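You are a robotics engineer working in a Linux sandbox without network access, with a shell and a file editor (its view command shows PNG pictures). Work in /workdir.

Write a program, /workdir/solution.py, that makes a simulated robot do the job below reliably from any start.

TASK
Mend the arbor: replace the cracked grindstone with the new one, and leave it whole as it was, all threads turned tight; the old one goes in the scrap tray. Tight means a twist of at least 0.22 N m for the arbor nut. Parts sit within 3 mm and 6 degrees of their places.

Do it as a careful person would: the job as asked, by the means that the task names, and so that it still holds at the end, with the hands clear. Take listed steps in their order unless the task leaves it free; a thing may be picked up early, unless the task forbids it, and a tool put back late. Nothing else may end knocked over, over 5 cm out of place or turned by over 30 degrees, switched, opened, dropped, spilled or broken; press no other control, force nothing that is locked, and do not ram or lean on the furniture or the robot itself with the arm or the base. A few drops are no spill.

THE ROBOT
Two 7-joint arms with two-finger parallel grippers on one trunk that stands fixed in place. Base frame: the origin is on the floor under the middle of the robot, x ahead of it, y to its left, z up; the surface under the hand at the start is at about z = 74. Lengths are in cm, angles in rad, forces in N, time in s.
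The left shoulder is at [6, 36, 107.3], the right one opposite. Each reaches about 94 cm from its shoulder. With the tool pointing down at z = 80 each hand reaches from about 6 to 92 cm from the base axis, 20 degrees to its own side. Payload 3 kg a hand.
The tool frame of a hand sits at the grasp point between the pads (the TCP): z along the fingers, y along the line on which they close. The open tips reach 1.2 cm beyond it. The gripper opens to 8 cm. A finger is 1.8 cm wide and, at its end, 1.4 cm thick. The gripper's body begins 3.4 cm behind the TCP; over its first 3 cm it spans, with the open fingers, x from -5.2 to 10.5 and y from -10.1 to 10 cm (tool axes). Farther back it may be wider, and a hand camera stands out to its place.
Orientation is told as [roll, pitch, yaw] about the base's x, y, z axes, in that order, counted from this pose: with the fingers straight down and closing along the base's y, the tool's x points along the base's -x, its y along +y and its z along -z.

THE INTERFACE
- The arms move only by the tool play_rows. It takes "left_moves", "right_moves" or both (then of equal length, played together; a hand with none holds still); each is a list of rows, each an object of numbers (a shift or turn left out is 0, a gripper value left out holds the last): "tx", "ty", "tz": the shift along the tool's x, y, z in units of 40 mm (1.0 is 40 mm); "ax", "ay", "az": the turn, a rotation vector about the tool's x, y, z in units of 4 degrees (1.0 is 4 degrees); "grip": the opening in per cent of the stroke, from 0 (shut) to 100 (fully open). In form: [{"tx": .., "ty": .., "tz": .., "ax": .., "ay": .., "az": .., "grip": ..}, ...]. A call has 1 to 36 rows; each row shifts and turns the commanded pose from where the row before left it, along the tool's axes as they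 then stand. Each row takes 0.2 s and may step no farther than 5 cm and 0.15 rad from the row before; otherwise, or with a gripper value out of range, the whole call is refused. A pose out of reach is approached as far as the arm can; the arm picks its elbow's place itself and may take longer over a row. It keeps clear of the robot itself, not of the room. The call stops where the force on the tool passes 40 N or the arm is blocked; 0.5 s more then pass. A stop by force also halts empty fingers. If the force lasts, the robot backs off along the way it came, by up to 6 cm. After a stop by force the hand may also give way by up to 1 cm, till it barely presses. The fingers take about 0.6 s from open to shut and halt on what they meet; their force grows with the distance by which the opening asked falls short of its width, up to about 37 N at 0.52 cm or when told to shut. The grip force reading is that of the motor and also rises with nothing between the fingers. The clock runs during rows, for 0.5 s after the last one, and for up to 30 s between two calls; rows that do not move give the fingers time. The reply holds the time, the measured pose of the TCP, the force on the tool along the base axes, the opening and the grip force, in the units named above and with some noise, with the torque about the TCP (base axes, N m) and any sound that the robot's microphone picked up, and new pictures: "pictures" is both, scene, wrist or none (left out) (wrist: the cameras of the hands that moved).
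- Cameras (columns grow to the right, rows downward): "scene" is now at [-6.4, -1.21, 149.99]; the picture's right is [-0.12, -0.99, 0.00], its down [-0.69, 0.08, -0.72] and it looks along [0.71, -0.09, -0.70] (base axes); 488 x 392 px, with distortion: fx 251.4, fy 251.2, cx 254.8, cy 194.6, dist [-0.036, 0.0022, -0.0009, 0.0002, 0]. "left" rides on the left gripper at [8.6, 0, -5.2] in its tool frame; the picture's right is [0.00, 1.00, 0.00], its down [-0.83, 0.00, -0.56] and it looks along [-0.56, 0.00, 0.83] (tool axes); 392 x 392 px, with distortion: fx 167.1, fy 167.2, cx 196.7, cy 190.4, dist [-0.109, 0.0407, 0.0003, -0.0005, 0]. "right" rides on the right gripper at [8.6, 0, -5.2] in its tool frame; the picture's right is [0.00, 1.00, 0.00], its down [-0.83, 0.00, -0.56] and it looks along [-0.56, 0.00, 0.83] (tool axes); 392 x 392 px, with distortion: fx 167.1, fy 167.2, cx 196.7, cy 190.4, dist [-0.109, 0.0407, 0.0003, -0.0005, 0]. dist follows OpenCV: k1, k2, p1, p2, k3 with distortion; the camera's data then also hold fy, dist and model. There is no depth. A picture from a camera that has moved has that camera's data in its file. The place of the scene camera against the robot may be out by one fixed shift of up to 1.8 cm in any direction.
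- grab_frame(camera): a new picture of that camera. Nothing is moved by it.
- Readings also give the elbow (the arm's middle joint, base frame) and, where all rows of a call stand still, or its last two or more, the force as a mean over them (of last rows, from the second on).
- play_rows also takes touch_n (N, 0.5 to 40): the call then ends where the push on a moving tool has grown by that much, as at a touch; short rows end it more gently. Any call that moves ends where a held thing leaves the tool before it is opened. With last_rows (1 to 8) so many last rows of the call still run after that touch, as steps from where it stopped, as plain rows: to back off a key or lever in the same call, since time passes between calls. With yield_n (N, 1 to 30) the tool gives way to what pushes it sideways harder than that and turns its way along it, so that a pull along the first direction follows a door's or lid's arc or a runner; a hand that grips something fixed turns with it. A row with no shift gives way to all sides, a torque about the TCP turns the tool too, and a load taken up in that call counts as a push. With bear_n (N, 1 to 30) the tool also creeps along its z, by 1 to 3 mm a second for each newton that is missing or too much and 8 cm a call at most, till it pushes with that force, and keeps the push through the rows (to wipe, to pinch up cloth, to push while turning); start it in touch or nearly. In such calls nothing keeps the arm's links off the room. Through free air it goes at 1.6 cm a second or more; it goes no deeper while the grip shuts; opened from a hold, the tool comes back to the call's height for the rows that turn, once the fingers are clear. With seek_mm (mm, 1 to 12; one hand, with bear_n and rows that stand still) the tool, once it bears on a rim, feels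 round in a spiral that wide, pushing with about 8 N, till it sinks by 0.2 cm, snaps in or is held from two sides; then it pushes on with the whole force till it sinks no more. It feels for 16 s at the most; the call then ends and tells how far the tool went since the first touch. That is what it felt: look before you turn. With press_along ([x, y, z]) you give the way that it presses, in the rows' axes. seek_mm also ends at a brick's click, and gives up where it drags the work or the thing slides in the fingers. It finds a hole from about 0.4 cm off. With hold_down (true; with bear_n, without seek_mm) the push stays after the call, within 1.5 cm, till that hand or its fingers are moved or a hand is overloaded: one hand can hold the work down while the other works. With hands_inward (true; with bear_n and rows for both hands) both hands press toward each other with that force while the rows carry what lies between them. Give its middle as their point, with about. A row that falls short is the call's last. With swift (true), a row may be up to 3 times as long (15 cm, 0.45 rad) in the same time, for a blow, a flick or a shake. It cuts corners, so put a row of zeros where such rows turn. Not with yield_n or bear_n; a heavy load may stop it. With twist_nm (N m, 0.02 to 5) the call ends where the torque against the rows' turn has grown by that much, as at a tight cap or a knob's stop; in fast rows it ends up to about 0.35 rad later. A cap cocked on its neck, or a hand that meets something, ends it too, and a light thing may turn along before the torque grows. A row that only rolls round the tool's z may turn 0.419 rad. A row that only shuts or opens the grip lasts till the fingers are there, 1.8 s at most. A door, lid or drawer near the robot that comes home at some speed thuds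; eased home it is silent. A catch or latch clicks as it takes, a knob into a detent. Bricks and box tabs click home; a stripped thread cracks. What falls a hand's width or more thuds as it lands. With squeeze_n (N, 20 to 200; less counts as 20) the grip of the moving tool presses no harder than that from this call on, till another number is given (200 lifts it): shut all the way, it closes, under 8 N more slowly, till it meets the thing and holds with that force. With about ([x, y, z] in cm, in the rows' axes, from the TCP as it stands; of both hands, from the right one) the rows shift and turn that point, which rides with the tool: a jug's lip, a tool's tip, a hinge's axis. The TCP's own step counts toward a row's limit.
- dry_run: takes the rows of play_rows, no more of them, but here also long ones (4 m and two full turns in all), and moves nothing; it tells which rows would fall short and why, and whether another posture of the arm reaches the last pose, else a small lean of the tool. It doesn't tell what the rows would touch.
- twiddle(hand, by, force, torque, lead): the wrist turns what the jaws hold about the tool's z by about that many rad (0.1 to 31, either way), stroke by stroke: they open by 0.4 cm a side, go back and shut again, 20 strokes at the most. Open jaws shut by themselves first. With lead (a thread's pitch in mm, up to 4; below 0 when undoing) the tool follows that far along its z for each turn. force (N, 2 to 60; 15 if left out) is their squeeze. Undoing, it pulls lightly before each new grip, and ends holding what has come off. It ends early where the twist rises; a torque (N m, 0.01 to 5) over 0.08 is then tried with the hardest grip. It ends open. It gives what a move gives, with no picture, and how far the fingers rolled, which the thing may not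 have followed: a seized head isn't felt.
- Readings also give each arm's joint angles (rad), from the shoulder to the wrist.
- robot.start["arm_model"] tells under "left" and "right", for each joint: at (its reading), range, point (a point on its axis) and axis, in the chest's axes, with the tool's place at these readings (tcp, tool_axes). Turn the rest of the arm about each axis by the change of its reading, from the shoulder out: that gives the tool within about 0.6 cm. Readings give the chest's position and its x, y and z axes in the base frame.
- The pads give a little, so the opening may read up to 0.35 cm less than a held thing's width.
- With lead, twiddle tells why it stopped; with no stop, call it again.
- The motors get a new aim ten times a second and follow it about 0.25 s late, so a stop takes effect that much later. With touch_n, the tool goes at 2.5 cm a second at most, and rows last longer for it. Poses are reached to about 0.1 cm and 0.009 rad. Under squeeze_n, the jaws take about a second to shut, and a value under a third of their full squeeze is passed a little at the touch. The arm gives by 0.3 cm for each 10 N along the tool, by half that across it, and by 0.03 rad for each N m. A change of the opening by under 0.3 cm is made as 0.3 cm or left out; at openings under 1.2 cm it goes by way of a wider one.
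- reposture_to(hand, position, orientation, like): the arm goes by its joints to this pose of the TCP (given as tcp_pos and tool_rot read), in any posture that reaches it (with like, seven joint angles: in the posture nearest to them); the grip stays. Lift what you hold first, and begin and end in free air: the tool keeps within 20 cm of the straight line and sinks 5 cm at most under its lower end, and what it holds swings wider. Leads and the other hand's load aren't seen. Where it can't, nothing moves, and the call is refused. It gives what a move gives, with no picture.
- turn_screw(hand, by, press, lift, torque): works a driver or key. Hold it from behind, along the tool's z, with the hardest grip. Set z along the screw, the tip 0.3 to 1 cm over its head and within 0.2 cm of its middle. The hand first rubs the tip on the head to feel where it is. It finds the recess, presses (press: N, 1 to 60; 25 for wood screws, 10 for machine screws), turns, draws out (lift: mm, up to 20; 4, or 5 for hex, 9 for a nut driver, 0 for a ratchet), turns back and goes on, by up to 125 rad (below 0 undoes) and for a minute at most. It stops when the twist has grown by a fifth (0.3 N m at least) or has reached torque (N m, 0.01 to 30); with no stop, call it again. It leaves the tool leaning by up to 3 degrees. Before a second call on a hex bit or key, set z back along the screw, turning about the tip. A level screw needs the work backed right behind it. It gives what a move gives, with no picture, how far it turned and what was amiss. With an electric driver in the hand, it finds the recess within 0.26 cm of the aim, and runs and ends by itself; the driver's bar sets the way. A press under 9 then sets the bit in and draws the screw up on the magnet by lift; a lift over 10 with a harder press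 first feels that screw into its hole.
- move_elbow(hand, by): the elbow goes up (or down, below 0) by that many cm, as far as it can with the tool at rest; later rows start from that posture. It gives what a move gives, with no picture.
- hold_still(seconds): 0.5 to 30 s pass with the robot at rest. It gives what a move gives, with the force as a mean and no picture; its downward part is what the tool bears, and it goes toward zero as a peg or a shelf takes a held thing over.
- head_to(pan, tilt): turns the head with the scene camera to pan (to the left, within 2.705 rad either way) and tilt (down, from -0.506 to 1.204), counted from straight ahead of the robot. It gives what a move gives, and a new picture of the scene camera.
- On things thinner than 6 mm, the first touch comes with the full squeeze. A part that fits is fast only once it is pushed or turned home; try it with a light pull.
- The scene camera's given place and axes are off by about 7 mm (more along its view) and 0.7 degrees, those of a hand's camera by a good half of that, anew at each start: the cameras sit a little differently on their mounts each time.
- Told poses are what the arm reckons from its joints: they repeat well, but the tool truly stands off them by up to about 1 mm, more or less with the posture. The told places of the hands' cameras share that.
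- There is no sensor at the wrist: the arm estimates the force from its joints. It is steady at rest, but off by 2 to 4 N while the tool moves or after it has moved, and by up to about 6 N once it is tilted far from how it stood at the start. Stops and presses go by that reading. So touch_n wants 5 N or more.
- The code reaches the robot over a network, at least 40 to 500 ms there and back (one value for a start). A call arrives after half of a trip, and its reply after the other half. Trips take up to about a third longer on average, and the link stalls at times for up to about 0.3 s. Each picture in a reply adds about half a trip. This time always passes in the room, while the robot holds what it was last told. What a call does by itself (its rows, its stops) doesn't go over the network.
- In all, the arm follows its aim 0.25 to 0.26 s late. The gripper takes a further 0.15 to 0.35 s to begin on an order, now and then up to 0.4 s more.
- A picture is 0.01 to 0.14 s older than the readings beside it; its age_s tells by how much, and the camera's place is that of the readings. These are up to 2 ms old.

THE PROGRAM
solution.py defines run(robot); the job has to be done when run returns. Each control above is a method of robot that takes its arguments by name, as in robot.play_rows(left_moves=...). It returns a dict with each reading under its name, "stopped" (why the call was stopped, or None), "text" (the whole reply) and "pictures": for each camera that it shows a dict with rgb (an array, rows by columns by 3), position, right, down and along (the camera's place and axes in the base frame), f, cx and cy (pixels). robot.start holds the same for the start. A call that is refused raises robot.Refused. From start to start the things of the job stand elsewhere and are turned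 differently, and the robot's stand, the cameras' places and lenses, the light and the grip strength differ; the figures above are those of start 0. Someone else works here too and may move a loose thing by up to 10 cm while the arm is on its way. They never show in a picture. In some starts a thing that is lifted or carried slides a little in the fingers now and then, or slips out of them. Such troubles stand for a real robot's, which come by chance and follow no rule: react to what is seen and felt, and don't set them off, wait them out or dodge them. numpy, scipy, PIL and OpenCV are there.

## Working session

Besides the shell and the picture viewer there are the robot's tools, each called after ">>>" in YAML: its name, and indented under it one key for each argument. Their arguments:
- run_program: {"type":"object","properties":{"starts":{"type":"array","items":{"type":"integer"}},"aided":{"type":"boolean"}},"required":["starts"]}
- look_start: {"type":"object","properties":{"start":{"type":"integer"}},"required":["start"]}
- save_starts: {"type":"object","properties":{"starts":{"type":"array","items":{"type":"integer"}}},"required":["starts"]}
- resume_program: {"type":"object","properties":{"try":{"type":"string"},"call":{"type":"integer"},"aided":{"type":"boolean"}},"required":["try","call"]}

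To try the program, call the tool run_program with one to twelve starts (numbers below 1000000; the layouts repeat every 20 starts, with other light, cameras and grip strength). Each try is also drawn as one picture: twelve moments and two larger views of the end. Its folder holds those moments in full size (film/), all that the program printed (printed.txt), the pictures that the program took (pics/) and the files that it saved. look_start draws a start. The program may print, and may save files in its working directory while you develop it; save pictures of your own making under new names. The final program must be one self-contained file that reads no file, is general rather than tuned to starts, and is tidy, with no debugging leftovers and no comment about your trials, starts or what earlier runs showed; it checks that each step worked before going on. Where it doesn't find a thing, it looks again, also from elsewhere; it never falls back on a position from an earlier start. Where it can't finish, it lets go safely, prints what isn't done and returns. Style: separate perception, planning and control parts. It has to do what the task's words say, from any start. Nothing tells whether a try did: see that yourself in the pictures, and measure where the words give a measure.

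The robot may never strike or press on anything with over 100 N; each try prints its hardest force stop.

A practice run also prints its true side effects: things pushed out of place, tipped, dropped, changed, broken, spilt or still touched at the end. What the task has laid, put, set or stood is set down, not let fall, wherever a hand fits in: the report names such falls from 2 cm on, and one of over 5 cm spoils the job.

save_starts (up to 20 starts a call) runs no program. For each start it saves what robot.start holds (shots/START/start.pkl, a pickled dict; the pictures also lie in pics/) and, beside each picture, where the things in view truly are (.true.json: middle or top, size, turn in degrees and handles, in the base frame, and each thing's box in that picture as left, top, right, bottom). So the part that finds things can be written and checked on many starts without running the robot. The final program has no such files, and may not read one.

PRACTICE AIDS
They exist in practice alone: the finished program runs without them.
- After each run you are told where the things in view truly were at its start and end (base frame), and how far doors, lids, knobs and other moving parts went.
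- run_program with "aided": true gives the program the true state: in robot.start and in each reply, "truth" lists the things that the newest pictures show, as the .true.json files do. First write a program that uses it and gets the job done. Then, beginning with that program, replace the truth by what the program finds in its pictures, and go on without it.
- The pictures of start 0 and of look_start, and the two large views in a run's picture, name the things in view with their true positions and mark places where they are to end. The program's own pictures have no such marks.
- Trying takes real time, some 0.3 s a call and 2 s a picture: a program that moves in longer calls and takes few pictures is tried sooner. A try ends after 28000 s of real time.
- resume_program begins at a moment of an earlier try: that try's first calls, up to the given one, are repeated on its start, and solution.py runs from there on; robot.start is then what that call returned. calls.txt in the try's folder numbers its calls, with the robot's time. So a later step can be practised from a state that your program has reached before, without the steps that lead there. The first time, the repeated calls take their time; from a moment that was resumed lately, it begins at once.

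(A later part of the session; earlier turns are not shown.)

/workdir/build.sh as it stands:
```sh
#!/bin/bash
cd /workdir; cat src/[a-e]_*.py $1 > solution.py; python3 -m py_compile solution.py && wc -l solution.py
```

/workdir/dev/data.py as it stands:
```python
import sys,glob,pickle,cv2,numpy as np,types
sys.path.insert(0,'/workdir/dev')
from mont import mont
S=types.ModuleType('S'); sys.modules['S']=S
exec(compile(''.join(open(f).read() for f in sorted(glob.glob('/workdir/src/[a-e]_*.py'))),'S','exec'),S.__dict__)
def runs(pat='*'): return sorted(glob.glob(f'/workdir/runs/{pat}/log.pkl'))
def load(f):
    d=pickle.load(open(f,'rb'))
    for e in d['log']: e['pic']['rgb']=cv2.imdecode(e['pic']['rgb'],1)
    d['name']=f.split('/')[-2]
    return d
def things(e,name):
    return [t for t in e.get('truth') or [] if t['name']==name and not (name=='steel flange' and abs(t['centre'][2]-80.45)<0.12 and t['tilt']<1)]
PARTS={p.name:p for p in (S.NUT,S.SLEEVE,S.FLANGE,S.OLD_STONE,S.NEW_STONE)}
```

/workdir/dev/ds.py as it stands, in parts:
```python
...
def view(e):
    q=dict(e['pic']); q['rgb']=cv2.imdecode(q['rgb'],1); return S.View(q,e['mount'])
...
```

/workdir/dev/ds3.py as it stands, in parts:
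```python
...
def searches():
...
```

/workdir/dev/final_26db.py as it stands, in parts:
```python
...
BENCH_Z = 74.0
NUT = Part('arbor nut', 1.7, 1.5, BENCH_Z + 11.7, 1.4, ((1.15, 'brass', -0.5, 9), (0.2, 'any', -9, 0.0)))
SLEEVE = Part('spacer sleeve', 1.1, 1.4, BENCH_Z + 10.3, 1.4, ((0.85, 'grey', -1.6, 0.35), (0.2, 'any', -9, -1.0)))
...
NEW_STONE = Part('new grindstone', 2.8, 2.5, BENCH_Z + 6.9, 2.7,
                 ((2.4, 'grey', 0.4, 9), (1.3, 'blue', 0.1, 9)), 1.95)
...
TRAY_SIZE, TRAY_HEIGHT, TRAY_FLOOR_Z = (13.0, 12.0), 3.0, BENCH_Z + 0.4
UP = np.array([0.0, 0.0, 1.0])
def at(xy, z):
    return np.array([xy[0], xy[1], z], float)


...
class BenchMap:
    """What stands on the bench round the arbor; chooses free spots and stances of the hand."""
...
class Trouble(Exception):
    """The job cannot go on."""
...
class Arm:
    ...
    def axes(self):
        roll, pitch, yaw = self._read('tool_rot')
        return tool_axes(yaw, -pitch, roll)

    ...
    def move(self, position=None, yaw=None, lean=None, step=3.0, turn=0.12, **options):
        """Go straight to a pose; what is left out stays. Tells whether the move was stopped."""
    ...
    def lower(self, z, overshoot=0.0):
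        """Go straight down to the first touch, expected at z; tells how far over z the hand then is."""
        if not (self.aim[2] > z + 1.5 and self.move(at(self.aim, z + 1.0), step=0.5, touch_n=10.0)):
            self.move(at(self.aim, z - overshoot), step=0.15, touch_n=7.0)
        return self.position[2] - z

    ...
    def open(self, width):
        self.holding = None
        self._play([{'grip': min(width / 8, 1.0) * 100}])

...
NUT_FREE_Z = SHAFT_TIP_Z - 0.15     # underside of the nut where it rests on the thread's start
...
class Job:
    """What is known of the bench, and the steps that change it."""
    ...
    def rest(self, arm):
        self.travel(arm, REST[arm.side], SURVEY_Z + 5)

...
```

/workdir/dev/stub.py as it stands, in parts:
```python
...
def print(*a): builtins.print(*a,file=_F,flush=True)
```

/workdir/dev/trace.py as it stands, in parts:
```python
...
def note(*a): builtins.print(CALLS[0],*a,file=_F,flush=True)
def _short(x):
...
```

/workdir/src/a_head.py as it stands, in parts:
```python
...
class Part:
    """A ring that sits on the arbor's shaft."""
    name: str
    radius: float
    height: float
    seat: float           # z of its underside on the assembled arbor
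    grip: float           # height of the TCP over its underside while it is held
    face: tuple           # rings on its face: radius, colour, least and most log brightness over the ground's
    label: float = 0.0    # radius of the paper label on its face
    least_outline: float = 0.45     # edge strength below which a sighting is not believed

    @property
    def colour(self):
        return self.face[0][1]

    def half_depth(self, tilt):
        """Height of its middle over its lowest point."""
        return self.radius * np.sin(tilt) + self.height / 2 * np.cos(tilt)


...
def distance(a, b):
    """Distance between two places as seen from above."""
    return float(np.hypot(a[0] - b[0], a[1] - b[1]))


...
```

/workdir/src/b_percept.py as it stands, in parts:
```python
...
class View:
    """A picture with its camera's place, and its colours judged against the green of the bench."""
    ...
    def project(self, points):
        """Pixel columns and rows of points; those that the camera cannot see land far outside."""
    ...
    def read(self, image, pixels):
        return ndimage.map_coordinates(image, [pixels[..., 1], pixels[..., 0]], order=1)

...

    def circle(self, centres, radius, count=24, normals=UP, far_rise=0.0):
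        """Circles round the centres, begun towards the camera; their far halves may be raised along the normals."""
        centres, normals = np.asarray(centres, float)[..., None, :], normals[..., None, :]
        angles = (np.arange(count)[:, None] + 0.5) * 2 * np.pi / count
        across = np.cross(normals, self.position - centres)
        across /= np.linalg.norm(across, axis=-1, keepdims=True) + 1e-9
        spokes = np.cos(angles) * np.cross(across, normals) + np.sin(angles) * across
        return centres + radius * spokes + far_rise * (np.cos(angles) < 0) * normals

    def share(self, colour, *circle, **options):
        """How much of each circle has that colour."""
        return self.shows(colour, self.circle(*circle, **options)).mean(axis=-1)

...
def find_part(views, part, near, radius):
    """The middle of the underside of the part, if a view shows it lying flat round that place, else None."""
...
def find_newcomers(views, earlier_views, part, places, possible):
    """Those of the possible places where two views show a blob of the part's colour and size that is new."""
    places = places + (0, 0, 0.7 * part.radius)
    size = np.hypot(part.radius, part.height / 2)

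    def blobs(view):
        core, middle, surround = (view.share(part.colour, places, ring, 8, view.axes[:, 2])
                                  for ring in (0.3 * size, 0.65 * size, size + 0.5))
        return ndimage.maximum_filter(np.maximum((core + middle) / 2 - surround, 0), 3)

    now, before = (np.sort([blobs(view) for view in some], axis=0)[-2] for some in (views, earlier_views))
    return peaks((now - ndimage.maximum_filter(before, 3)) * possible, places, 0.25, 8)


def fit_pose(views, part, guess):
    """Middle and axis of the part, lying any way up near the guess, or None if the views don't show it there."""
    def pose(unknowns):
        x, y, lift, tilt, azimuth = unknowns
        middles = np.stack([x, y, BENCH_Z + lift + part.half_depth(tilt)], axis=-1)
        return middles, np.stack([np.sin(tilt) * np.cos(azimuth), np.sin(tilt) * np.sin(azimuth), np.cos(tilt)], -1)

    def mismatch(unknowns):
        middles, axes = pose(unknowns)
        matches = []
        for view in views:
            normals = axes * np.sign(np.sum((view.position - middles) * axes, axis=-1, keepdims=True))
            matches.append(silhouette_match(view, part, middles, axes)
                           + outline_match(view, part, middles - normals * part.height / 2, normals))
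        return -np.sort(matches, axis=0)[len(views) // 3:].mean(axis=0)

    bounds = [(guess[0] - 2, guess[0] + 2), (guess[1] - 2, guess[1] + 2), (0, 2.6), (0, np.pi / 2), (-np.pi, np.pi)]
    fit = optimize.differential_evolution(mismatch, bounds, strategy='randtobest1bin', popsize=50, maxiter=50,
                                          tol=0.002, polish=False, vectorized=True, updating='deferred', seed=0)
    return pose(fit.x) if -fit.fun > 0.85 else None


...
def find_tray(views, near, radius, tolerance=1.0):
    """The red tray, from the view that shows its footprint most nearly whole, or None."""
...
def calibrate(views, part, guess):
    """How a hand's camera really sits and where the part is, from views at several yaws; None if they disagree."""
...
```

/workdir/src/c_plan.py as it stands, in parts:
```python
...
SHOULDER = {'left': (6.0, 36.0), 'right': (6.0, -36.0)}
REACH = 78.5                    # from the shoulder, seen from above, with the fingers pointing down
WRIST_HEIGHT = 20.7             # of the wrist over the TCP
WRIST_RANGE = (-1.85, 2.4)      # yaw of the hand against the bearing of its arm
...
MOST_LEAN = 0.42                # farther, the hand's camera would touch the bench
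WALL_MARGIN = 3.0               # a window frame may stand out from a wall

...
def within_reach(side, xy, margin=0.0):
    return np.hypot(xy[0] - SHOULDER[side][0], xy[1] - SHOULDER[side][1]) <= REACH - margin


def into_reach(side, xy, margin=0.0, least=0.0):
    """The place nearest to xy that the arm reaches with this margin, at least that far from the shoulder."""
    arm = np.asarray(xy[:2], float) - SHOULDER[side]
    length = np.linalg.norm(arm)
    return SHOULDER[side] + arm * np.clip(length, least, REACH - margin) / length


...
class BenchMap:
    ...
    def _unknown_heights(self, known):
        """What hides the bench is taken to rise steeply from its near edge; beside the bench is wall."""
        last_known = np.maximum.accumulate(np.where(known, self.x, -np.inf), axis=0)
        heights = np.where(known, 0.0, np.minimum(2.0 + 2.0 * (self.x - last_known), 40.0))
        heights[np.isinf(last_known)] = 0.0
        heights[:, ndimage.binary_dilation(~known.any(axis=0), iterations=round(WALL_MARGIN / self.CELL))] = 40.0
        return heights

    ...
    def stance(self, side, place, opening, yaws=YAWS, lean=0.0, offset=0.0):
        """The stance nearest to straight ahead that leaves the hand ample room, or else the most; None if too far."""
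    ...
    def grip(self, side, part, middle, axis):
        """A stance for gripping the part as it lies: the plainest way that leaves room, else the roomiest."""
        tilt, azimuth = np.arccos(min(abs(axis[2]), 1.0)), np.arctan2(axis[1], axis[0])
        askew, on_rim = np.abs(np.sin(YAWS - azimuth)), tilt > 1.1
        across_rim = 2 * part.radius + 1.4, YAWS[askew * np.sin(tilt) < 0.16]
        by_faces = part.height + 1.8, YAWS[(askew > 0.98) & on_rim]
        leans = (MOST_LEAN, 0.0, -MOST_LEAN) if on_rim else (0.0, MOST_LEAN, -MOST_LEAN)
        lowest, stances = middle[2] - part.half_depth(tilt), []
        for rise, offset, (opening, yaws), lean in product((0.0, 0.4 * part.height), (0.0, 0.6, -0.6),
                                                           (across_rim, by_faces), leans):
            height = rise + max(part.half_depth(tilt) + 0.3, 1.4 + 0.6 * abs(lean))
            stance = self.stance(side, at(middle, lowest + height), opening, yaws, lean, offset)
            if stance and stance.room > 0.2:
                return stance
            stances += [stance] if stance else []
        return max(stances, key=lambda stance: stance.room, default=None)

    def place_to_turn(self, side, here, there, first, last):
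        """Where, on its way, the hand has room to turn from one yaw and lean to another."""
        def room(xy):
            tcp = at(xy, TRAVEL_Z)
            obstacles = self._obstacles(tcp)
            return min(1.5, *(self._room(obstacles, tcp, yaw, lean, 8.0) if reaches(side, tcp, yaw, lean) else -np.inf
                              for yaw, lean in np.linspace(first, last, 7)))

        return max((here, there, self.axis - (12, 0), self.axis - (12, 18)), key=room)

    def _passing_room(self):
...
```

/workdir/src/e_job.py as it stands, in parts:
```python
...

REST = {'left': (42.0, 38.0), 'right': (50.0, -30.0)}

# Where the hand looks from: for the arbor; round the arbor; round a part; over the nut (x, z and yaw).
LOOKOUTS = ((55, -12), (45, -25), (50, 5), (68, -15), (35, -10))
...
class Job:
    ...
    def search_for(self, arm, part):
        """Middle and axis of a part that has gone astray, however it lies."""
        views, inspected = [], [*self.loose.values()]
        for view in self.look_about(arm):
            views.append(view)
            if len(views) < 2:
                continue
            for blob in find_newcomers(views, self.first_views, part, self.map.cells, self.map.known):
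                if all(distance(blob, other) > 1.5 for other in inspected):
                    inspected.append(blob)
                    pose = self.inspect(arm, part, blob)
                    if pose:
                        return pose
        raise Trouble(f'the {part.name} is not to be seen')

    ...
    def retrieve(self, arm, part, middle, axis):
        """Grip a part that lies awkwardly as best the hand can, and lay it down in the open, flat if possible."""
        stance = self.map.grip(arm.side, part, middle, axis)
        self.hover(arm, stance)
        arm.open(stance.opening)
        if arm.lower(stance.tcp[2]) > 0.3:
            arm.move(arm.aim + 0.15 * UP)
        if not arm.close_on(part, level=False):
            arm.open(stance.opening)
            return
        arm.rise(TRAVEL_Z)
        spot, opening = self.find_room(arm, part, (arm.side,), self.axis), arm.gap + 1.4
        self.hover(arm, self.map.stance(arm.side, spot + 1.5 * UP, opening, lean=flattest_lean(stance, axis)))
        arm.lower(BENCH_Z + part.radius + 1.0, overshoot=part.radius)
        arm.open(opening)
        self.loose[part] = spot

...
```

```bash
cd /workdir; python3 - <<'E'
def sub(p,a,b):
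    s=open(p).read(); assert s.count(a)==1,(p,a,s.count(a)); open(p,'w').write(s.replace(a,b))
B,C,E='src/b_percept.py','src/c_plan.py','src/e_job.py'
sub('src/a_head.py','''    def half_depth(self, tilt):''','''    @property
    def size(self):
        """Radius of the least ball round it."""
        return np.hypot(self.radius, self.height / 2)

    def half_depth(self, tilt):''')
sub(B,'''    def circle(self, centres,''','''    def clear_of_hand(self, points):
        """Whether a hand's camera has the points over the tips of its fingers in the picture."""
        return self.project(points)[..., 1] < self.picture['cy'] + 0.22 * self.picture['fy']

    def circle(self, centres,''')
sub(B,'''    size = np.hypot(part.radius, part.height / 2)

''','''
''')
sub(B,'''for ring in (0.3 * size, 0.65 * size, size + 0.5))
        return ndimage.maximum_filter(np.maximum((core + middle) / 2 - surround, 0), 3)''',
'''for ring in (0.3 * part.size, 0.65 * part.size, part.size + 0.5))
        return ndimage.maximum_filter(np.maximum((core + middle) / 2 - surround, 0) * view.clear_of_hand(places), 3)''')
sub(B,'''    return pose(fit.x) if -fit.fun > 0.85 else None''',
'''    middle, axis = pose(fit.x)
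    free_standing = np.median([view.share('ground', middle, part.size + 0.4, 24, view.axes[:, 2]) for view in views])
    return (middle, axis) if free_standing - fit.fun > 1.78 else None''')
sub(C,'''WRIST_HEIGHT = 20.7 ''','''REST = {'left': (42.0, 55.0), 'right': (50.0, -34.0)}
LANE = {'left': (-4.0, np.inf), 'right': (-np.inf, 28.0)}     # y between which a hand clears the other one at rest
WRIST_HEIGHT = 20.7 ''')
sub(C,'''    return np.hypot(xy[0] - SHOULDER[side][0], xy[1] - SHOULDER[side][1]) <= REACH - margin
''','''    in_lane = (LANE[side][0] + margin <= xy[1]) & (xy[1] <= LANE[side][1] - margin)
    return in_lane & (np.hypot(xy[0] - SHOULDER[side][0], xy[1] - SHOULDER[side][1]) <= REACH - margin)
''')
sub(C,'''    arm = np.asarray(xy[:2], float) - SHOULDER[side]
''','''    arm = np.array([xy[0], np.clip(xy[1], LANE[side][0] + margin, LANE[side][1] - margin)]) - SHOULDER[side]
''')
sub(E,'''REST = {'left': (42.0, 38.0), 'right': (50.0, -30.0)}

''','')
sub(E,'''        views, inspected = [], [*self.loose.values()]
''','''        views, ruled_out = [], [(place, other.radius + 0.4) for other, place in self.loose.items()]
''')
sub(E,'''                if all(distance(blob, other) > 1.5 for other in inspected):
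                    inspected.append(blob)
''','''                if all(distance(blob, place) > radius for place, radius in ruled_out):
                    ruled_out.append((blob, 1.5))
''')
sub(E,'''        stance = self.map.grip(arm.side, part, middle, axis)
''','''        stance = self.map.grip(arm.side, part, middle, axis)
        if stance and stance.room < -1.2:
            raise Trouble(f'there is no room for the hand at the {part.name}')
''')
E
./build.sh; cd dev; python3 ds3.py | cut -c1-150 | grep -v "rank \[0\]"; grep -h "## truth.*Stance" ../runs/036*/notes.txt | awk '{print $NF}' | sort -n | head -12 | tr '\n' ' '
```

```text
1153 solution.py
032_start28 225 sleeve 6 true [17.0, 2.0] rank [] n 8 [(-7, 0), (-9, -13), (7, -4), (8, 0), (-12, -2), (2, -10), (6, 6), (-14, -12)]
032_start30 276 flange 3 true [26.0, -19.0] rank [] n 1 [(-12, 10)]
032_start30 305 flange 8 true None rank [] n 8 [(-12, 10), (27, -20), (8, 0), (7, -6), (6, 6), (-24, 30), (-1, 1), (30, -43)]
036_start21 353 dstone 2 true [3.0, -15.0] rank [2] n 4 [(-4, 16), (-3, -28), (4, -15), (-8, -22)]
036_start21 395 dstone 2 true [-12.0, -8.0] rank [2] n 5 [(-4, 16), (-3, -28), (-12, -9), (-8, -22), (14, -43)]
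036_start28 276 flange 2 true [-8.0, 1.0] rank [1] n 2 [(-8, -14), (-8, 1)]
036_start28 451 dstone 2 true [-13.0, -3.0] rank [3] n 5 [(-6, -22), (-15, 7), (-8, -14), (-11, -4), (-16, -1)]
036_start28 587 sleeve 2 true [-17.0, 7.0] rank [1] n 2 [(-14, 6), (-16, 8)]
036_start28 757 sleeve 6 true [17.0, 2.0] rank [] n 8 [(-12, 9), (-12, 6), (9, -7), (6, 6), (8, 0), (-14, -43), (-18, -42), (-24, -14)]
036_start36 519 sleeve 2 true [-1.0, 20.0] rank [] n 3 [(3, 18), (1, 22), (-5, -42)]
036_start36 559 sleeve 8 true None rank [] n 8 [(0, 19), (28, -26), (4, 18), (-5, -41), (-2, 0), (6, -6), (6, 6), (8, 0)]
036_start59 373 dstone 8 true None rank [] n 8 [(-6, 16), (-12, -18), (-24, 28), (-12, -8), (0, -4), (0, 3), (23, -17), (26, -18)]
042_start12 127 dstone 4 true [28.0, 15.0] rank [] n 8 [(10, -40), (2, -4), (10, -36), (-24, 21), (18, -41), (-24, -2), (-24, 2), (24, -43)]
049_114 179 sleeve 3 true None rank [] n 0 []
049_114 216 sleeve 2 true None rank [] n 0 []
-0.8 -0.7 -0.7 -0.7 -0.7 -0.7 -0.6 -0.6 -0.6 -0.6 -0.6 -0.6 
```

```bash
cd /workdir; sed -i 's/places, 0.25, 8)/places, 0.25, 16)/' src/b_percept.py; grep -n "0.25, 16" src/b_percept.py; cat dev/trace.py > dev/r114.py; cat >> dev/r114.py <<'E'
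import json
def _pic(n):
    d=json.load(open(f'/workdir/runs/049_start114/pics/{n}_right.json')); d['rgb']=cv2.imread(f'/workdir/runs/049_start114/pics/{n}_right.png')[...,::-1].copy(); return d
_steps=Job.steps
def steps(self):
    mount,place=calibrate([View(_pic(n)) for n in ('015','017','020','023','025','028','030')],NUT,at((56,-16.5),NUT.seat))
    self.right.mount,self.nut_home,self.axis=mount,place,np.array([56.45,-16.03])
    self.first_views=v=[View(_pic(n),mount) for n in ('035','037','040')]
    self.loose[NEW_STONE]=find_part(v,NEW_STONE,at(self.axis,BENCH_Z),45); self.loose[NUT]=at((56.5,-31.5),BENCH_Z)
    self.mounted-={NUT,SLEEVE}; self.nut_z=NUT_FREE_Z
    self.map=BenchMap(self.axis,v,find_tray(v,self.axis,55),self.loose,self.mounted)
    self.rest(self.left)
    return _steps(self)[3:]
Job.steps=steps
_ret=Job.retrieve
def ret(self,arm,part,middle,axis):
    note('## truth',[(t['centre'],t['tilt'],t['yaw']) for t in arm.reading.get('truth') or [] if t['name']==part.name],_short(self.map.grip(arm.side,part,middle,axis))); return _ret(self,arm,part,middle,axis)
Job.retrieve=ret
E
./build.sh dev/r114.py; sed -n 135,165p runs/049_start114/calls.txt | tr '\n' ';'; python3 -c "
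import json
for n in ('150','157','176','179'): print(n, json.load(open('/workdir/runs/049_start114/pics/%s_right.json'%n)).keys())" | head -1
```

```text
176:    return peaks((now - ndimage.maximum_filter(before, 3)) * possible, places, 0.25, 16)
1259 solution.py
135 294.4 s play_rows;136 295.5 s play_rows;137 296.6 s play_rows;138 299.3 s play_rows;139 301.6 s play_rows;140 303.0 s play_rows;141 304.5 s play_rows;142 307.0 s play_rows;143 308.1 s play_rows;144 310.6 s play_rows;145 313.5 s play_rows;146 314.6 s play_rows;147 317.7 s play_rows;148 318.8 s play_rows;149 321.9 s play_rows;150 322.9 s play_rows;151 325.8 s play_rows;152 328.2 s play_rows;153 330.7 s play_rows;154 333.2 s play_rows;155 335.1 s play_rows;156 336.1 s play_rows;157 337.5 s play_rows;158 339.4 s play_rows;159 340.5 s play_rows;160 343.0 s play_rows;161 344.9 s play_rows;162 346.0 s play_rows;163 347.3 s play_rows;164 348.4 s play_rows;165 355.6 s play_rows;150 dict_keys(['position', 'right', 'down', 'along', 'f', 'cx', 'cy', 'fy', 'dist', 'model', 'age_s'])
```

>>> resume_program:
  try: "049_start114"
  call: 156
  aided: true

```text
start 114: the program ran to its end; ended at 1014 s after 339 calls; force stops 2, the hardest at 40 N; side effects: none; picture: runs/051_start114/film.png
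truly, at the start (base frame, cm): new grindstone middle [47.3, -13.4, 75.2], turned -152.0 degrees; steel flange middle [56.5, -16.0, 83.8], turned -90.0 degrees; spacer sleeve middle [56.5, -16.0, 85.0], turned -90.0 degrees; arbor nut middle [56.5, -16.0, 86.4], turned -90.0 degrees; cracked grindstone middle [56.5, -16.0, 82.1], turned -90.0 degrees; arbor tray top [47.3, 1.4, 74.4], turned -76.0 degrees; dressing stick middle [64.5, 23.5, 74.8], turned -4.0 degrees; polish bar middle [49.0, 23.5, 74.8], turned 3.0 degrees; leaflet middle [83.7, -4.9, 87.3], turned -103.0 degrees; scrap tray middle [47.3, 1.4, 75.5], turned -76.0 degrees; brown mailer right inner wall middle [49.7, 35.6, 74.1], turned to 0.0 degrees (shut 90.0, open 0.0); brown mailer right wall top middle [49.7, 39.5, 74.1], turned to 0.0 degrees (shut 90.0, open 0.0); brown mailer right back ear middle [59.1, 44.9, 74.1], turned to 0.0 degrees (shut 90.0, open 0.0); brown mailer right outer wall middle [49.7, 43.5, 74.1], turned to -0.0 degrees (shut 90.0, open 0.0); brown mailer right lid wing middle [68.7, 45.6, 74.1], turned to 0.0 degrees (shut 90.0, open 0.0)
truly, at the end (base frame, cm): new grindstone middle [47.3, -13.4, 75.2], turned -152.0 degrees; steel flange middle [56.5, -16.0, 83.9], turned -90.0 degrees; spacer sleeve middle [38.1, -55.2, 75.1], turned -111.0 degrees; arbor nut middle [56.5, -31.5, 74.7], turned -65.0 degrees; cracked grindstone middle [56.5, -16.0, 82.2], turned -90.0 degrees; arbor tray top [47.3, 1.4, 74.4], turned -76.0 degrees; brown mailer front wall middle [40.2, 57.0, 74.1], turned to -0.0 degrees (shut 90.0, open 0.0); brown mailer middle [49.7, 57.0, 74.1], turned -90.0 degrees; brown mailer right front ear middle [40.3, 44.9, 74.1], turned to -0.0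 degrees (shut 90.0, open 0.0); brown mailer right outer wall middle [49.7, 43.5, 74.1], turned to -0.0 degrees (shut 90.0, open 0.0); brown mailer left front ear middle [40.3, 69.2, 74.1], turned to -0.0 degrees (shut 90.0, open 0.0); brown mailer right wall top middle [49.7, 39.5, 74.1], turned to 0.0 degrees (shut 90.0, open 0.0); brown mailer left outer wall middle [49.7, 70.5, 74.1], turned to -0.0 degrees (shut 90.0, open 0.0); brown mailer back wall middle [59.3, 57.0, 74.1], turned to -0.0 degrees (shut 90.0, open 0.0); brown mailer right back ear middle [59.1, 44.9, 74.1], turned to 0.0 degrees (shut 90.0, open 0.0); brown mailer right inner wall middle [49.7, 35.6, 74.1], turned to 0.0 degrees (shut 90.0, open 0.0)
truly, parts that move: brown mailer right inner wall turns from 90 (shut) to 0 (open) degrees: 0 at the start, 0 to 0 on the way, 0 at the end; brown mailer right wall top turns from 90 (shut) to 0 (open) degrees: 0 at the start, 0 to 0 on the way, 0 at the end; brown mailer right back ear turns from 90 (shut) to 0 (open) degrees: 0 at the start, 0 to 0 on the way, 0 at the end; brown mailer right outer wall turns from 90 (shut) to 0 (open) degrees: -0 at the start, -0 to -0 on the way, -0 at the end; brown mailer right lid wing turns from 90 (shut) to 0 (open) degrees: 0 at the start, 0 to 0 on the way, 0 at the end; brown mailer right front ear turns from 90 (shut) to 0 (open) degrees: -0 at the start, -0 to -0 on the way, -0 at the end; brown mailer front wall turns from 90 (shut) to 0 (open) degrees: -0 at the start, -0 to -0 on the way, -0 at the end; brown mailer back wall turns from 90 (shut) to 0 (open) degrees: -0 at the start, -0 to -0 on the way, -0 at the end
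Stopped: the right arm met something on its way. Not done: take off the spacer sleeve; take off the steel flange; lay the cracked grindstone in the scrap tray; put on the new grindstone; put on the steel flange; put on the spacer sleeve; put on the arbor nut and turn it tight; see that the cracked grindstone is still in the scrap tray; take the hands away.
```

```bash
cd /workdir; d=$(ls -d runs/*_start114 | tail -1); echo $d; head -60 $d/notes.txt | cut -c1-170
```

```text
runs/051_start114
0    calibrate arbor nut [ 56.  -16.5  85.7] -> [[ 0.34  0.7  -0.1  -0.01  0.   -0.  ],[ 56.48 -16.07  85.7 ]]
0    find_part new grindstone [ 56.45 -16.03  74.  ] 45 -> [ 47.23 -13.34  74.  ]
4 > carry right spacer sleeve fn
5    find_part spacer sleeve [ 83.51 -35.56  74.  ] 14 -> None
5 > search_for right spacer sleeve
12    newcomers []
14    newcomers []
16    newcomers [[75.4, -26.5], [62.4, -22.0], [32.4, -8.0], [33.0, 13.0], [32.4, -1.0], [32.4, -4.0], [33.0, 6.0], [32.4, 2.0], [58.0, -22.5]]
21    hover right Stance[ 77.45 -32.53  91.1 ] yaw 0.3 lean 0.00 open 8.0 room 2.1 -> None
26    hover right Stance[ 70.45 -26.53  91.1 ] yaw 0.0 lean 0.00 open 8.0 room 4.2 -> None
28    hover right Stance[ 81.45 -37.53  91.1 ] yaw 0.0 lean 0.00 open 8.0 room 2.8 -> None
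30    hover right Stance[ 75.45 -37.53  91.1 ] yaw 0.0 lean 0.00 open 8.0 room 4.6 -> None
31    de 1.00 [ 77.2  -24.77   0.     1.07   1.3 ]
31    fit_pose spacer sleeve [ 75.45 -26.53  74.77] -> None
32    hover right Stance[ 63.45 -22.03  91.1 ] yaw 0.0 lean 0.00 open 8.0 room 6.5 -> None
34    hover right Stance[ 64.45 -28.03  91.1 ] yaw 0.0 lean 0.00 open 8.0 room 9.6 -> None
36    hover right Stance[ 69.45 -22.03  91.1 ] yaw 0.0 lean 0.00 open 8.0 room 4.6 -> None
38    hover right Stance[ 64.45 -16.03  91.1 ] yaw 0.0 lean 0.00 open 8.0 room 7.4 -> None
40    hover right Stance[ 57.45 -22.03  91.1 ] yaw 0.0 lean 0.00 open 8.0 room 3.3 -> None
41    de 0.48 [ 60.51 -20.12   0.31   1.39   0.03]
41    fit_pose spacer sleeve [ 62.45 -22.03  74.77] -> None
43    hover right Stance[33.45 -8.03 91.1 ] yaw 0.0 lean 0.00 open 8.0 room 14.9 -> None
45    hover right Stance[ 34.45 -14.03  91.1 ] yaw 0.0 lean 0.00 open 8.0 room 15.1 -> None
47    hover right Stance[39.45 -8.03 91.1 ] yaw 0.0 lean 0.00 open 8.0 room 13.0 -> None
50    hover right Stance[34.45 -2.03 91.1 ] yaw 0.0 lean 0.00 open 8.0 room 13.9 -> None
52    hover right Stance[27.45 -8.03 91.1 ] yaw 0.0 lean 0.00 open 8.0 room 18.8 -> None
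53    de 0.71 [30.67 -8.23  0.03  1.32  0.  ]
53    fit_pose spacer sleeve [32.45 -8.03 74.77] -> None
55    hover right Stance[33.95 12.97 91.1 ] yaw 0.0 lean 0.00 open 8.0 room 13.9 -> None
57    hover right Stance[34.95  6.97 91.1 ] yaw 0.0 lean 0.00 open 8.0 room 13.5 -> None
59    hover right Stance[39.95 12.97 91.1 ] yaw 0.0 lean 0.00 open 8.0 room 8.9 -> None
64    hover right Stance[34.95 18.97 91.1 ] yaw -0.7 lean 0.00 open 8.0 room 2.1 -> None
67    hover right Stance[27.95 12.97 91.1 ] yaw 0.0 lean 0.00 open 8.0 room 17.1 -> None
68    de 0.66 [31.59 11.22  0.    1.3   0.01]
68    fit_pose spacer sleeve [32.95 12.97 74.77] -> None
69    hover right Stance[33.45 -1.03 91.1 ] yaw 0.0 lean 0.00 open 8.0 room 14.2 -> None
71    hover right Stance[34.45 -7.03 91.1 ] yaw 0.0 lean 0.00 open 8.0 room 14.3 -> None
73    hover right Stance[39.45 -1.03 91.1 ] yaw 0.0 lean 0.00 open 8.0 room 12.9 -> None
75    hover right Stance[34.45  4.97 91.1 ] yaw 0.0 lean 0.00 open 8.0 room 13.7 -> None
77    hover right Stance[27.45 -1.03 91.1 ] yaw 0.0 lean 0.00 open 8.0 room 17.4 -> None
78    de 0.67 [31.45  0.41  0.07  1.28  0.01]
78    fit_pose spacer sleeve [32.45 -1.03 74.77] -> None
79    hover right Stance[33.45 -4.03 91.1 ] yaw 0.0 lean 0.00 open 8.0 room 14.5 -> None
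81    hover right Stance[ 34.45 -10.03  91.1 ] yaw 0.0 lean 0.00 open 8.0 room 14.7 -> None
83    hover right Stance[39.45 -4.03 91.1 ] yaw 0.0 lean 0.00 open 8.0 room 12.9 -> None
85    hover right Stance[34.45  1.97 91.1 ] yaw 0.0 lean 0.00 open 8.0 room 13.7 -> None
87    hover right Stance[27.45 -4.03 91.1 ] yaw 0.0 lean 0.00 open 8.0 room 17.9 -> None
88    de 0.69 [30.66 -5.55  0.02  1.31 -0.  ]
88    fit_pose spacer sleeve [32.45 -4.03 74.77] -> None
89    hover right Stance[33.95  5.97 91.1 ] yaw 0.0 lean 0.00 open 8.0 room 13.9 -> None
91    hover right Stance[34.95 -0.03 91.1 ] yaw 0.0 lean 0.00 open 8.0 room 13.5 -> None
93    hover right Stance[39.95  5.97 91.1 ] yaw 0.0 lean 0.00 open 8.0 room 12.9 -> None
95    hover right Stance[34.95 11.97 91.1 ] yaw 0.0 lean 0.00 open 8.0 room 13.5 -> None
97    hover right Stance[27.95  5.97 91.1 ] yaw 0.0 lean 0.00 open 8.0 room 17.0 -> None
98    de 0.68 [31.52  6.56  0.02  1.3   0.01]
98    fit_pose spacer sleeve [32.95  5.97 74.77] -> None
99    hover right Stance[33.45  1.97 91.1 ] yaw 0.0 lean 0.00 open 8.0 room 14.1 -> None
101    hover right Stance[34.45 -4.03 91.1 ] yaw 0.0 lean 0.00 open 8.0 room 14.1 -> None
103    hover right Stance[39.45  1.97 91.1 ] yaw 0.0 lean 0.00 open 8.0 room 12.9 -> None
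105    hover right Stance[34.45  7.97 91.1 ] yaw 0.0 lean 0.00 open 8.0 room 13.7 -> None
```

```bash
cd /workdir; grep -v " hover \| de 0\.[0-8]" runs/051_start114/notes.txt | tail -n +6 | cut -c1-230 | grep -v "fit_pose.*None" ; echo; tail -14 runs/051_start114/notes.txt | cut -c1-200
```

```text
12    newcomers []
14    newcomers []
16    newcomers [[75.4, -26.5], [62.4, -22.0], [32.4, -8.0], [33.0, 13.0], [32.4, -1.0], [32.4, -4.0], [33.0, 6.0], [32.4, 2.0], [58.0, -22.5]]
31    de 1.00 [ 77.2  -24.77   0.     1.07   1.3 ]
124    newcomers [[75.4, -26.5], [64.4, -17.0], [63.0, -22.0], [32.4, -8.0], [33.0, 13.0], [32.4, -1.0], [32.4, -4.0], [32.0, -15.0], [32.0, -12.5], [33.0, 6.0], [32.4, 2.0], [58.0, -22.5]]
161    newcomers [[38.0, -55.5], [75.4, -26.5], [64.0, -15.0], [63.0, -22.0], [63.0, -10.5], [32.4, -8.0], [32.4, -4.0], [32.4, -1.0], [33.0, 13.0], [32.4, -13.5], [42.4, -59.0], [33.0, 4.5], [46.0, -59.0], [58.0, -22.5]]
171    de 1.19 [ 38.17 -55.22   0.01   0.48   1.71]
171    fit_pose spacer sleeve [ 37.95 -55.53  74.77] -> [[ 38.17 -55.22  75.14],[-0.06  0.46  0.89]]
171 ## truth [([38.1, -55.2, 75.1], 90, -111.0)] Stance[ 38.13 -54.62  75.66] yaw -1.5 lean 0.42 open 3.6 room 0.7
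171 > retrieve right spacer sleeve [ 38.17 -55.22  75.14] [-0.06  0.46  0.89]
175    STOP stopped in row 25 (right hand): the force on the tool passed its limit at 40 N (the readin [38.23, -54.72, 79.79]
175    lower 75.66 -> 4.13
177    close_on spacer sleeve False gap 0.00 -> False
180    find_part spacer sleeve [ 38.25 -54.77  74.  ] 14 -> None
180 > search_for right spacer sleeve
189    newcomers []
191    newcomers []
193    newcomers [[76.0, -27.0], [62.4, -22.0], [33.0, 14.0], [32.4, -8.0], [32.4, -12.0], [32.4, -1.0], [32.4, -4.0], [33.0, 7.0], [58.4, -24.0]]
207    de 1.03 [ 77.92 -25.04   0.04   1.04   1.31]
300    newcomers [[76.0, -27.0], [64.0, -16.5], [63.0, -22.0], [33.0, 14.0], [32.4, -8.0], [32.4, -12.0], [32.4, -1.0], [32.4, -4.0], [33.0, 7.0], [58.4, -24.0]]
316    newcomers [[38.0, -55.5], [64.0, -14.5], [76.0, -27.0], [62.4, -9.5], [63.0, -22.0], [33.0, 14.0], [32.4, -8.0], [32.4, -12.0], [46.4, -59.0], [32.4, -1.0], [32.4, -4.0], [43.0, -59.0], [33.0, 7.0], [58.4, -24.0], [33.0, -4
326    de 1.22 [ 38.15 -55.14   0.02   1.54  -0.35]
326    fit_pose spacer sleeve [ 37.95 -55.53  74.77] -> [[ 38.15 -55.14  75.14],[ 0.94 -0.35  0.03]]
326 ## truth [([38.1, -55.2, 75.1], 90, -111.0)] Stance[ 38.28 -54.56  75.67] yaw -1.8 lean 0.42 open 3.2 room 0.5
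326 > retrieve right spacer sleeve [ 38.15 -55.14  75.14] [ 0.94 -0.35  0.03]
331    lower 75.67 -> 4.10
333    close_on spacer sleeve False gap 0.00 -> False
336    find_part spacer sleeve [ 38.36 -54.61  74.  ] 14 -> None
336 > search_for right spacer sleeve
338    STOP stopped in row 8 (right hand): the force on the tool passed its limit at 40 N (the reading [38.43, -54.61, 105.01]
338 !! Trouble the right arm met something on its way in search_for [('right', array([ 38.43, -54.61, 105.01]), 3.2, 'stopped in row 8 (right hand): the force on the tool passed its limit at 40 N (the readings are from after the s
339 strokes
339 END twist grasp []
339 END 1013.8 elbow [-40.9] cpu 98.636482115

326    de 1.22 [ 38.15 -55.14   0.02   1.54  -0.35]
326    fit_pose spacer sleeve [ 37.95 -55.53  74.77] -> [[ 38.15 -55.14  75.14],[ 0.94 -0.35  0.03]]
326 ## truth [([38.1, -55.2, 75.1], 90, -111.0)] Stance[ 38.28 -54.56  75.67] yaw -1.8 lean 0.42 open 3.2 room 0.5
326 > retrieve right spacer sleeve [ 38.15 -55.14  75.14] [ 0.94 -0.35  0.03]
329    hover right Stance[ 38.28 -54.56  75.67] yaw -1.8 lean 0.42 open 3.2 room 0.5 -> None
331    lower 75.67 -> 4.10
333    close_on spacer sleeve False gap 0.00 -> False
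336    find_part spacer sleeve [ 38.36 -54.61  74.  ] 14 -> None
336 > search_for right spacer sleeve
338    STOP stopped in row 8 (right hand): the force on the tool passed its limit at 40 N (the reading [38.43, -54.61, 105.01]
338 !! Trouble the right arm met something on its way in search_for [('right', array([ 38.43, -54.61, 105.01]), 3.2, 'stopped in row 8 (right hand): the force on the tool passed its limit at 40 N (the
339 strokes
339 END twist grasp []
339 END 1013.8 elbow [-40.9] cpu 98.636482115
```

View /workdir/runs/051_start114/film.png

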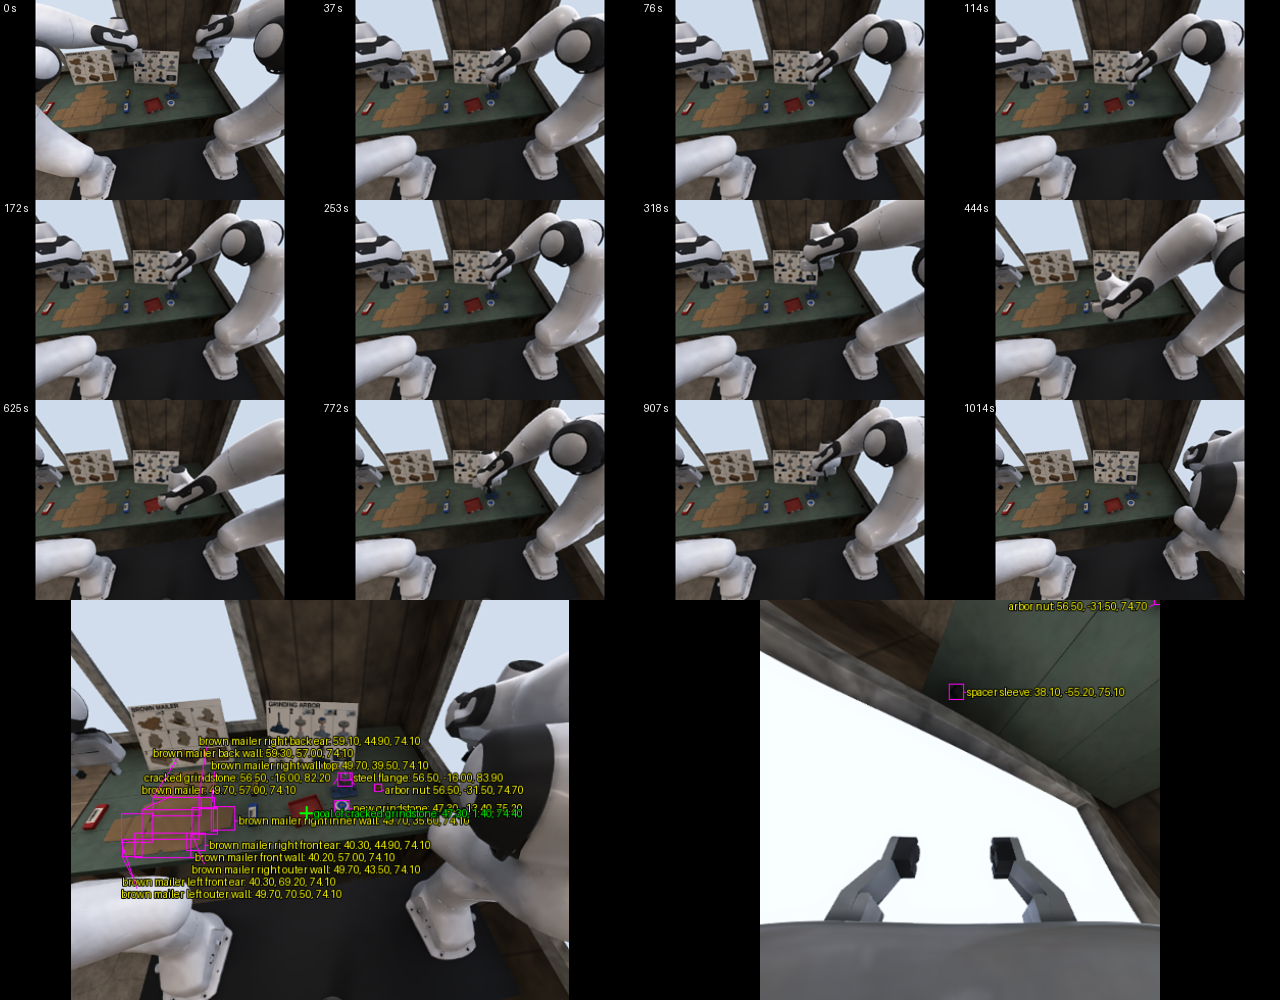

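```bash
cd /workdir; for f in runs/03[347]_*/notes.txt; do grep -A14 "!! slip" $f | grep -E "!! slip|take_level|retrieve|lift_off" | cut -c1-135 | sed "s|^|$(echo $f | cut -c6-16) |" ; done | awk '/slip/{n=0} n<2{print; n++}' | sed 's/Stance.*//; s/gap [0-9.]* //' | head -60; cat dev/sill.py | head -30
```

```text
034_start41 235 !! slip spacer sleeve [ -3.99 -11.32  16.98] ['travel', 'travel', '_cross', 'go', 'move']
034_start41 250    take_level right spacer sleeve [ 59.54 -29.38  74.  ] 
034_start41 268 !! slip arbor nut [ -4.41 -15.11  11.32] ['g', 'take_level', 'rise', 'go', 'move']
034_start41 283    take_level right arbor nut [ 61.93 -26.16  74.  ] 
034_start42 210 !! slip steel flange [ -0.48 -24.16   8.4 ] ['g', 'take_level', 'rise', 'go', 'move']
034_start42 226 !! slip steel flange [ -0.38 -23.4   17.07] ['g', 'take_level', 'rise', 'go', 'move']
034_start42 240    take_level right steel flange [ 71.33 -39.53  74.  ] 
034_start43 129 !! slip spacer sleeve [ 0.01  0.09 17.07] ['g', 'lift_off', 'rise', 'go', 'move']
034_start43 137    lift_off spacer sleeve -> True
034_start43 198 !! slip new grindstone [ -9.09 -11.22  10.48] ['g', 'take_level', 'rise', 'go', 'move']
034_start43 207    take_level right new grindstone [ 57.78 -22.51  74.  ] 
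034_start56 119 !! slip arbor nut [  5.44 -13.29  17.07] ['travel', 'travel', '_cross', 'go', 'move']
034_start56 136    take_level right arbor nut [ 70.76 -18.68  74.  ] 
037_start60 248 !! slip new grindstone [-14.58  -8.23  10.05] ['g', 'take_level', 'rise', 'go', 'move']
037_start60 263    take_level right new grindstone [ 56.95 -18.89  74.  ] 
037_start60 284 !! slip steel flange [ -1.83 -11.69  17.02] ['travel', 'travel', '_cross', 'go', 'move']
037_start60 301    take_level right steel flange [ 69.05 -27.35  74.  ] 
037_start67 157 !! slip steel flange [-1.53 23.45  8.86] ['park', 'g', 'lay', 'go', 'move']
037_start67 172    take_level right steel flange [65.11  7.64 74.  ] 
037_start67 235 !! slip steel flange [-1.58 23.57 17.08] ['g', 'take_level', 'rise', 'go', 'move']
037_start67 251    take_level right steel flange [64.62  8.9  74.  ] 
037_start67 255 !! slip steel flange [-0.   -0.05 15.03] ['carry', 'g', 'put_on', 'go', 'move']
037_start67 264    lift_off steel flange -> True
037_start67 281 !! slip spacer sleeve [ -7.4  -12.24  17.16] ['travel', 'travel', '_cross', 'go', 'move']
037_start67 297    take_level right spacer sleeve [ 56.44 -33.38  74.  ] 
037_start72 235 !! slip spacer sleeve [-17.94 -14.52  17.05] ['g', 'take_level', 'rise', 'go', 'move']
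037_start72 250    take_level right spacer sleeve [ 53.57 -25.48  74.  ] 
import sys; sys.path.insert(0,'/workdir/dev')
from data import *
d=load(runs('032_start31')[0]); ax=d['axis']; print(ax)
ims=[]
for c in (714,716,723,731,743,748):
    e=min(d['log'],key=lambda e:abs(e['call']-c)); im=cv2.resize(e['pic']['rgb'][...,::-1].copy(),None,fx=1.5,fy=1.5)
    v=S.View(e['pic'],e['mount'])
    for (dy,z,col) in ((-43.5,74,(0,0,255)),(-41.5,85.3,(0,255,0)),(-40,85.3,(255,0,0))):
        P=np.array([[x,ax[1]+dy,z] for x in np.arange(20,90,1.0)])
        for p in v.project(P): cv2.circle(im,tuple(np.int32(p*1.5)),1,col,-1)
    cv2.putText(im,'%d'%e['call'],(2,14),0,0.5,(0,0,255),1); ims.append(im)
mont(ims,'view/a.png',3,1)
```

```bash
cd /workdir; ./build.sh >/dev/null; cat > dev/wall.py <<'E'
from ds import *
for d in sorted(glob.glob('/workdir/runs/03[47]_*')+glob.glob('/workdir/runs/050_*')):
    L=pickle.load(open(d+'/log.pkl','rb')); lines=open(d+'/notes.txt').read().split('\n')
    s0=[int(l.split()[0]) for l in lines if '> survey' in l][0]; s1=[int(l.split()[0]) for l in lines if '> carry' in l][0]
    fv=[view(e) for e in L['log'] if s0<e['call']<=s1 and e['tag']=='look_from']; ax=L['axis']
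    st=S.find_part(fv,S.NEW_STONE,S.at(ax,74),45); M=S.BenchMap(ax,fv,S.find_tray(fv,ax,55),{S.NEW_STONE:st},set())
    y=M.y[0]; cnt=M.known.sum(axis=0)
    s=M.stance('right',st+S.UP*2.7,7.4)
    print(d[-11:],'first known %.1f'%(y[cnt>0][0]-ax[1]),'count>20 %.1f'%(y[cnt>20][0]-ax[1]),'stone dy %.0f yaw %.1f room %.1f'%(st[1]-ax[1],s.yaw,s.room))
E
cd dev; python3 wall.py; grep -h -A7 "> retrieve" ../runs/036*/notes.txt | grep " lower 7" | awk '{print $NF}' | sort -n | tail -12 | tr '\n' ' '
```

```text
034_start41 first known -44.0 count>20 -43.5 stone dy -15 yaw 0.0 room -0.9
034_start42 first known -44.5 count>20 -43.0 stone dy -21 yaw 0.0 room -0.7
034_start43 first known -44.5 count>20 -43.5 stone dy -11 yaw 0.0 room -0.9
034_start44 first known -43.5 count>20 -43.0 stone dy 7 yaw 0.0 room -0.8
034_start46 first known -44.0 count>20 -43.0 stone dy -6 yaw 0.0 room -0.8
034_start48 first known -43.5 count>20 -43.0 stone dy -7 yaw 0.0 room -0.7
034_start49 first known -44.0 count>20 -43.5 stone dy 2 yaw 0.0 room -0.8
034_start50 first known -43.5 count>20 -43.5 stone dy -12 yaw 0.0 room -0.8
034_start51 first known -44.0 count>20 -43.5 stone dy -21 yaw 0.0 room -0.7
034_start53 first known -44.0 count>20 -43.5 stone dy -17 yaw 0.0 room -0.7
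034_start56 first known -44.5 count>20 -43.5 stone dy -12 yaw 0.0 room -0.7
034_start57 first known -43.5 count>20 -43.0 stone dy 1 yaw 0.0 room -0.7
037_start60 first known -44.0 count>20 -43.5 stone dy -8 yaw 0.0 room -0.9
037_start62 first known -44.0 count>20 -43.0 stone dy -21 yaw 0.0 room -0.7
037_start65 first known -43.5 count>20 -43.0 stone dy -29 yaw 0.0 room -0.8
037_start67 first known -44.5 count>20 -43.5 stone dy -23 yaw 0.0 room -0.7
037_start69 first known -45.0 count>20 -43.5 stone dy 2 yaw 0.0 room -0.8
037_start72 first known -43.5 count>20 -43.0 stone dy -19 yaw 0.0 room -0.9
037_start73 first known -44.5 count>20 -43.5 stone dy -17 yaw 0.0 room -0.7
037_start74 first known -44.5 count>20 -43.5 stone dy 3 yaw 0.0 room -0.9
037_start75 first known -44.5 count>20 -43.5 stone dy -5 yaw 0.0 room -0.8
037_start78 first known -44.5 count>20 -44.0 stone dy -28 yaw 0.0 room -0.8
037_start79 first known -43.5 count>20 -43.5 stone dy -12 yaw 0.0 room -0.9
037_start91 first known -45.0 count>20 -44.0 stone dy -21 yaw 0.0 room -0.8
50_start114 first known -44.5 count>20 -43.5 stone dy 3 yaw 0.0 room -0.7
2.50 2.50 2.50 2.58 2.58 2.58 2.59 2.59 2.60 2.61 2.67 2.68 
```

```bash
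cd /workdir; python3 - <<'E'
def sub(p,a,b):
    s=open(p).read(); assert s.count(a)==1,(p,a,s.count(a)); open(p,'w').write(s.replace(a,b))
C,E='src/c_plan.py','src/e_job.py'
sub(C,"WALL_MARGIN = 3.0 ","WALL_MARGIN = 3.5 ")
sub(C,"""        heights[:, ndimage.binary_dilation(~known.any(axis=0), iterations=round(WALL_MARGIN / self.CELL))] = 40.0
""","""        wall = known.sum(axis=0) * self.CELL < 10.0
        heights[:, ndimage.binary_dilation(wall, iterations=round(WALL_MARGIN / self.CELL))] = 40.0
""")
sub(C,"""        for rise, offset, (opening, yaws), lean in product((0.0, 0.4 * part.height), (0.0, 0.6, -0.6),
""","""        for rise, offset, (opening, yaws), lean in product((0.0, 0.4 * part.height), (0.0, 0.6, -0.6, 1.1, -1.1),
""")
sub(C,"""        return max((here, there, self.axis - (12, 0), self.axis - (12, 18)), key=room)
""","""        on_the_way = np.linspace(here[:2], there[:2], 11)[1:-1]
        return max((here, there, self.axis - (12, 0), self.axis - (12, 18), *on_the_way), key=room)
""")
sub(E,"""        if arm.lower(stance.tcp[2]) > 0.3:
            arm.move(arm.aim + 0.15 * UP)
""","""        short_by = arm.lower(stance.tcp[2])
        if short_by > TRAY_HEIGHT + 0.3:
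            raise Trouble(f'something keeps the hand from the {part.name}')
        if short_by > 0.3:
            arm.move(arm.aim + 0.15 * UP)
""")
E
./build.sh; cat > dev/g114.py <<'E'
from ds3 import *
import time
s=searches()[-1]; fv=[view(e) for e in s['first']]; ax=s['axis']
M=S.BenchMap(ax,fv,S.find_tray(fv,ax,55),{},set())
print('wall edge',M.y[0][(M.fixed[20]>=40)&(M.y[0]<ax[1])].max())
for mid,a in (((38.15,-55.14,75.14),(0.94,-0.35,0.03)),((38.17,-55.22,75.14),(-0.06,0.46,0.89)),((38.15,-53.5,75.14),(0.94,-0.35,0.03)),((38.15,-52,75.14),(0.94,-0.35,0.03))):
    t=time.time(); st=M.grip('right',S.SLEEVE,np.array(mid),np.array(a)); print(st,'%.1fs'%(time.time()-t))
    t=time.time(); print('  turn at',M.place_to_turn('right',st.tcp,np.array([54.5,-34]),(st.yaw,st.lean),(0,0)),'%.1fs'%(time.time()-t))
E
cd dev; python3 g114.py
```

```text
1158 solution.py
wall edge -56.07042688427127
Stance(tcp=array([ 38.3999223 , -54.06876761,  75.67149511]), yaw=-1.7999999999999994, lean=0.42, opening=3.2, room=-0.3339750571896771) 0.3s
  turn at [ 46.44996115 -44.0343838 ] 0.0s
Stance(tcp=array([ 38.09218908, -54.12275551,  75.66744342]), yaw=-1.4999999999999991, lean=0.42, opening=3.6, room=-0.1327558705329348) 0.3s
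  turn at [ 54.5 -34. ] 0.0s
Stance(tcp=array([ 38.28632126, -52.91569142,  75.67149511]), yaw=-1.7999999999999994, lean=0.42, opening=3.2, room=0.6586085408688479) 0.1s
  turn at [ 46.39316063 -43.45784571] 0.0s
Stance(tcp=array([ 38.15      , -52.        ,  75.67149511]), yaw=-1.7999999999999994, lean=0.42, opening=3.2, room=1.2137345703003635) 0.0s
  turn at [ 46.325 -43.   ] 0.0s
```

```bash
cd /workdir; ./build.sh dev/r114.py
```

```text
1264 solution.py
```

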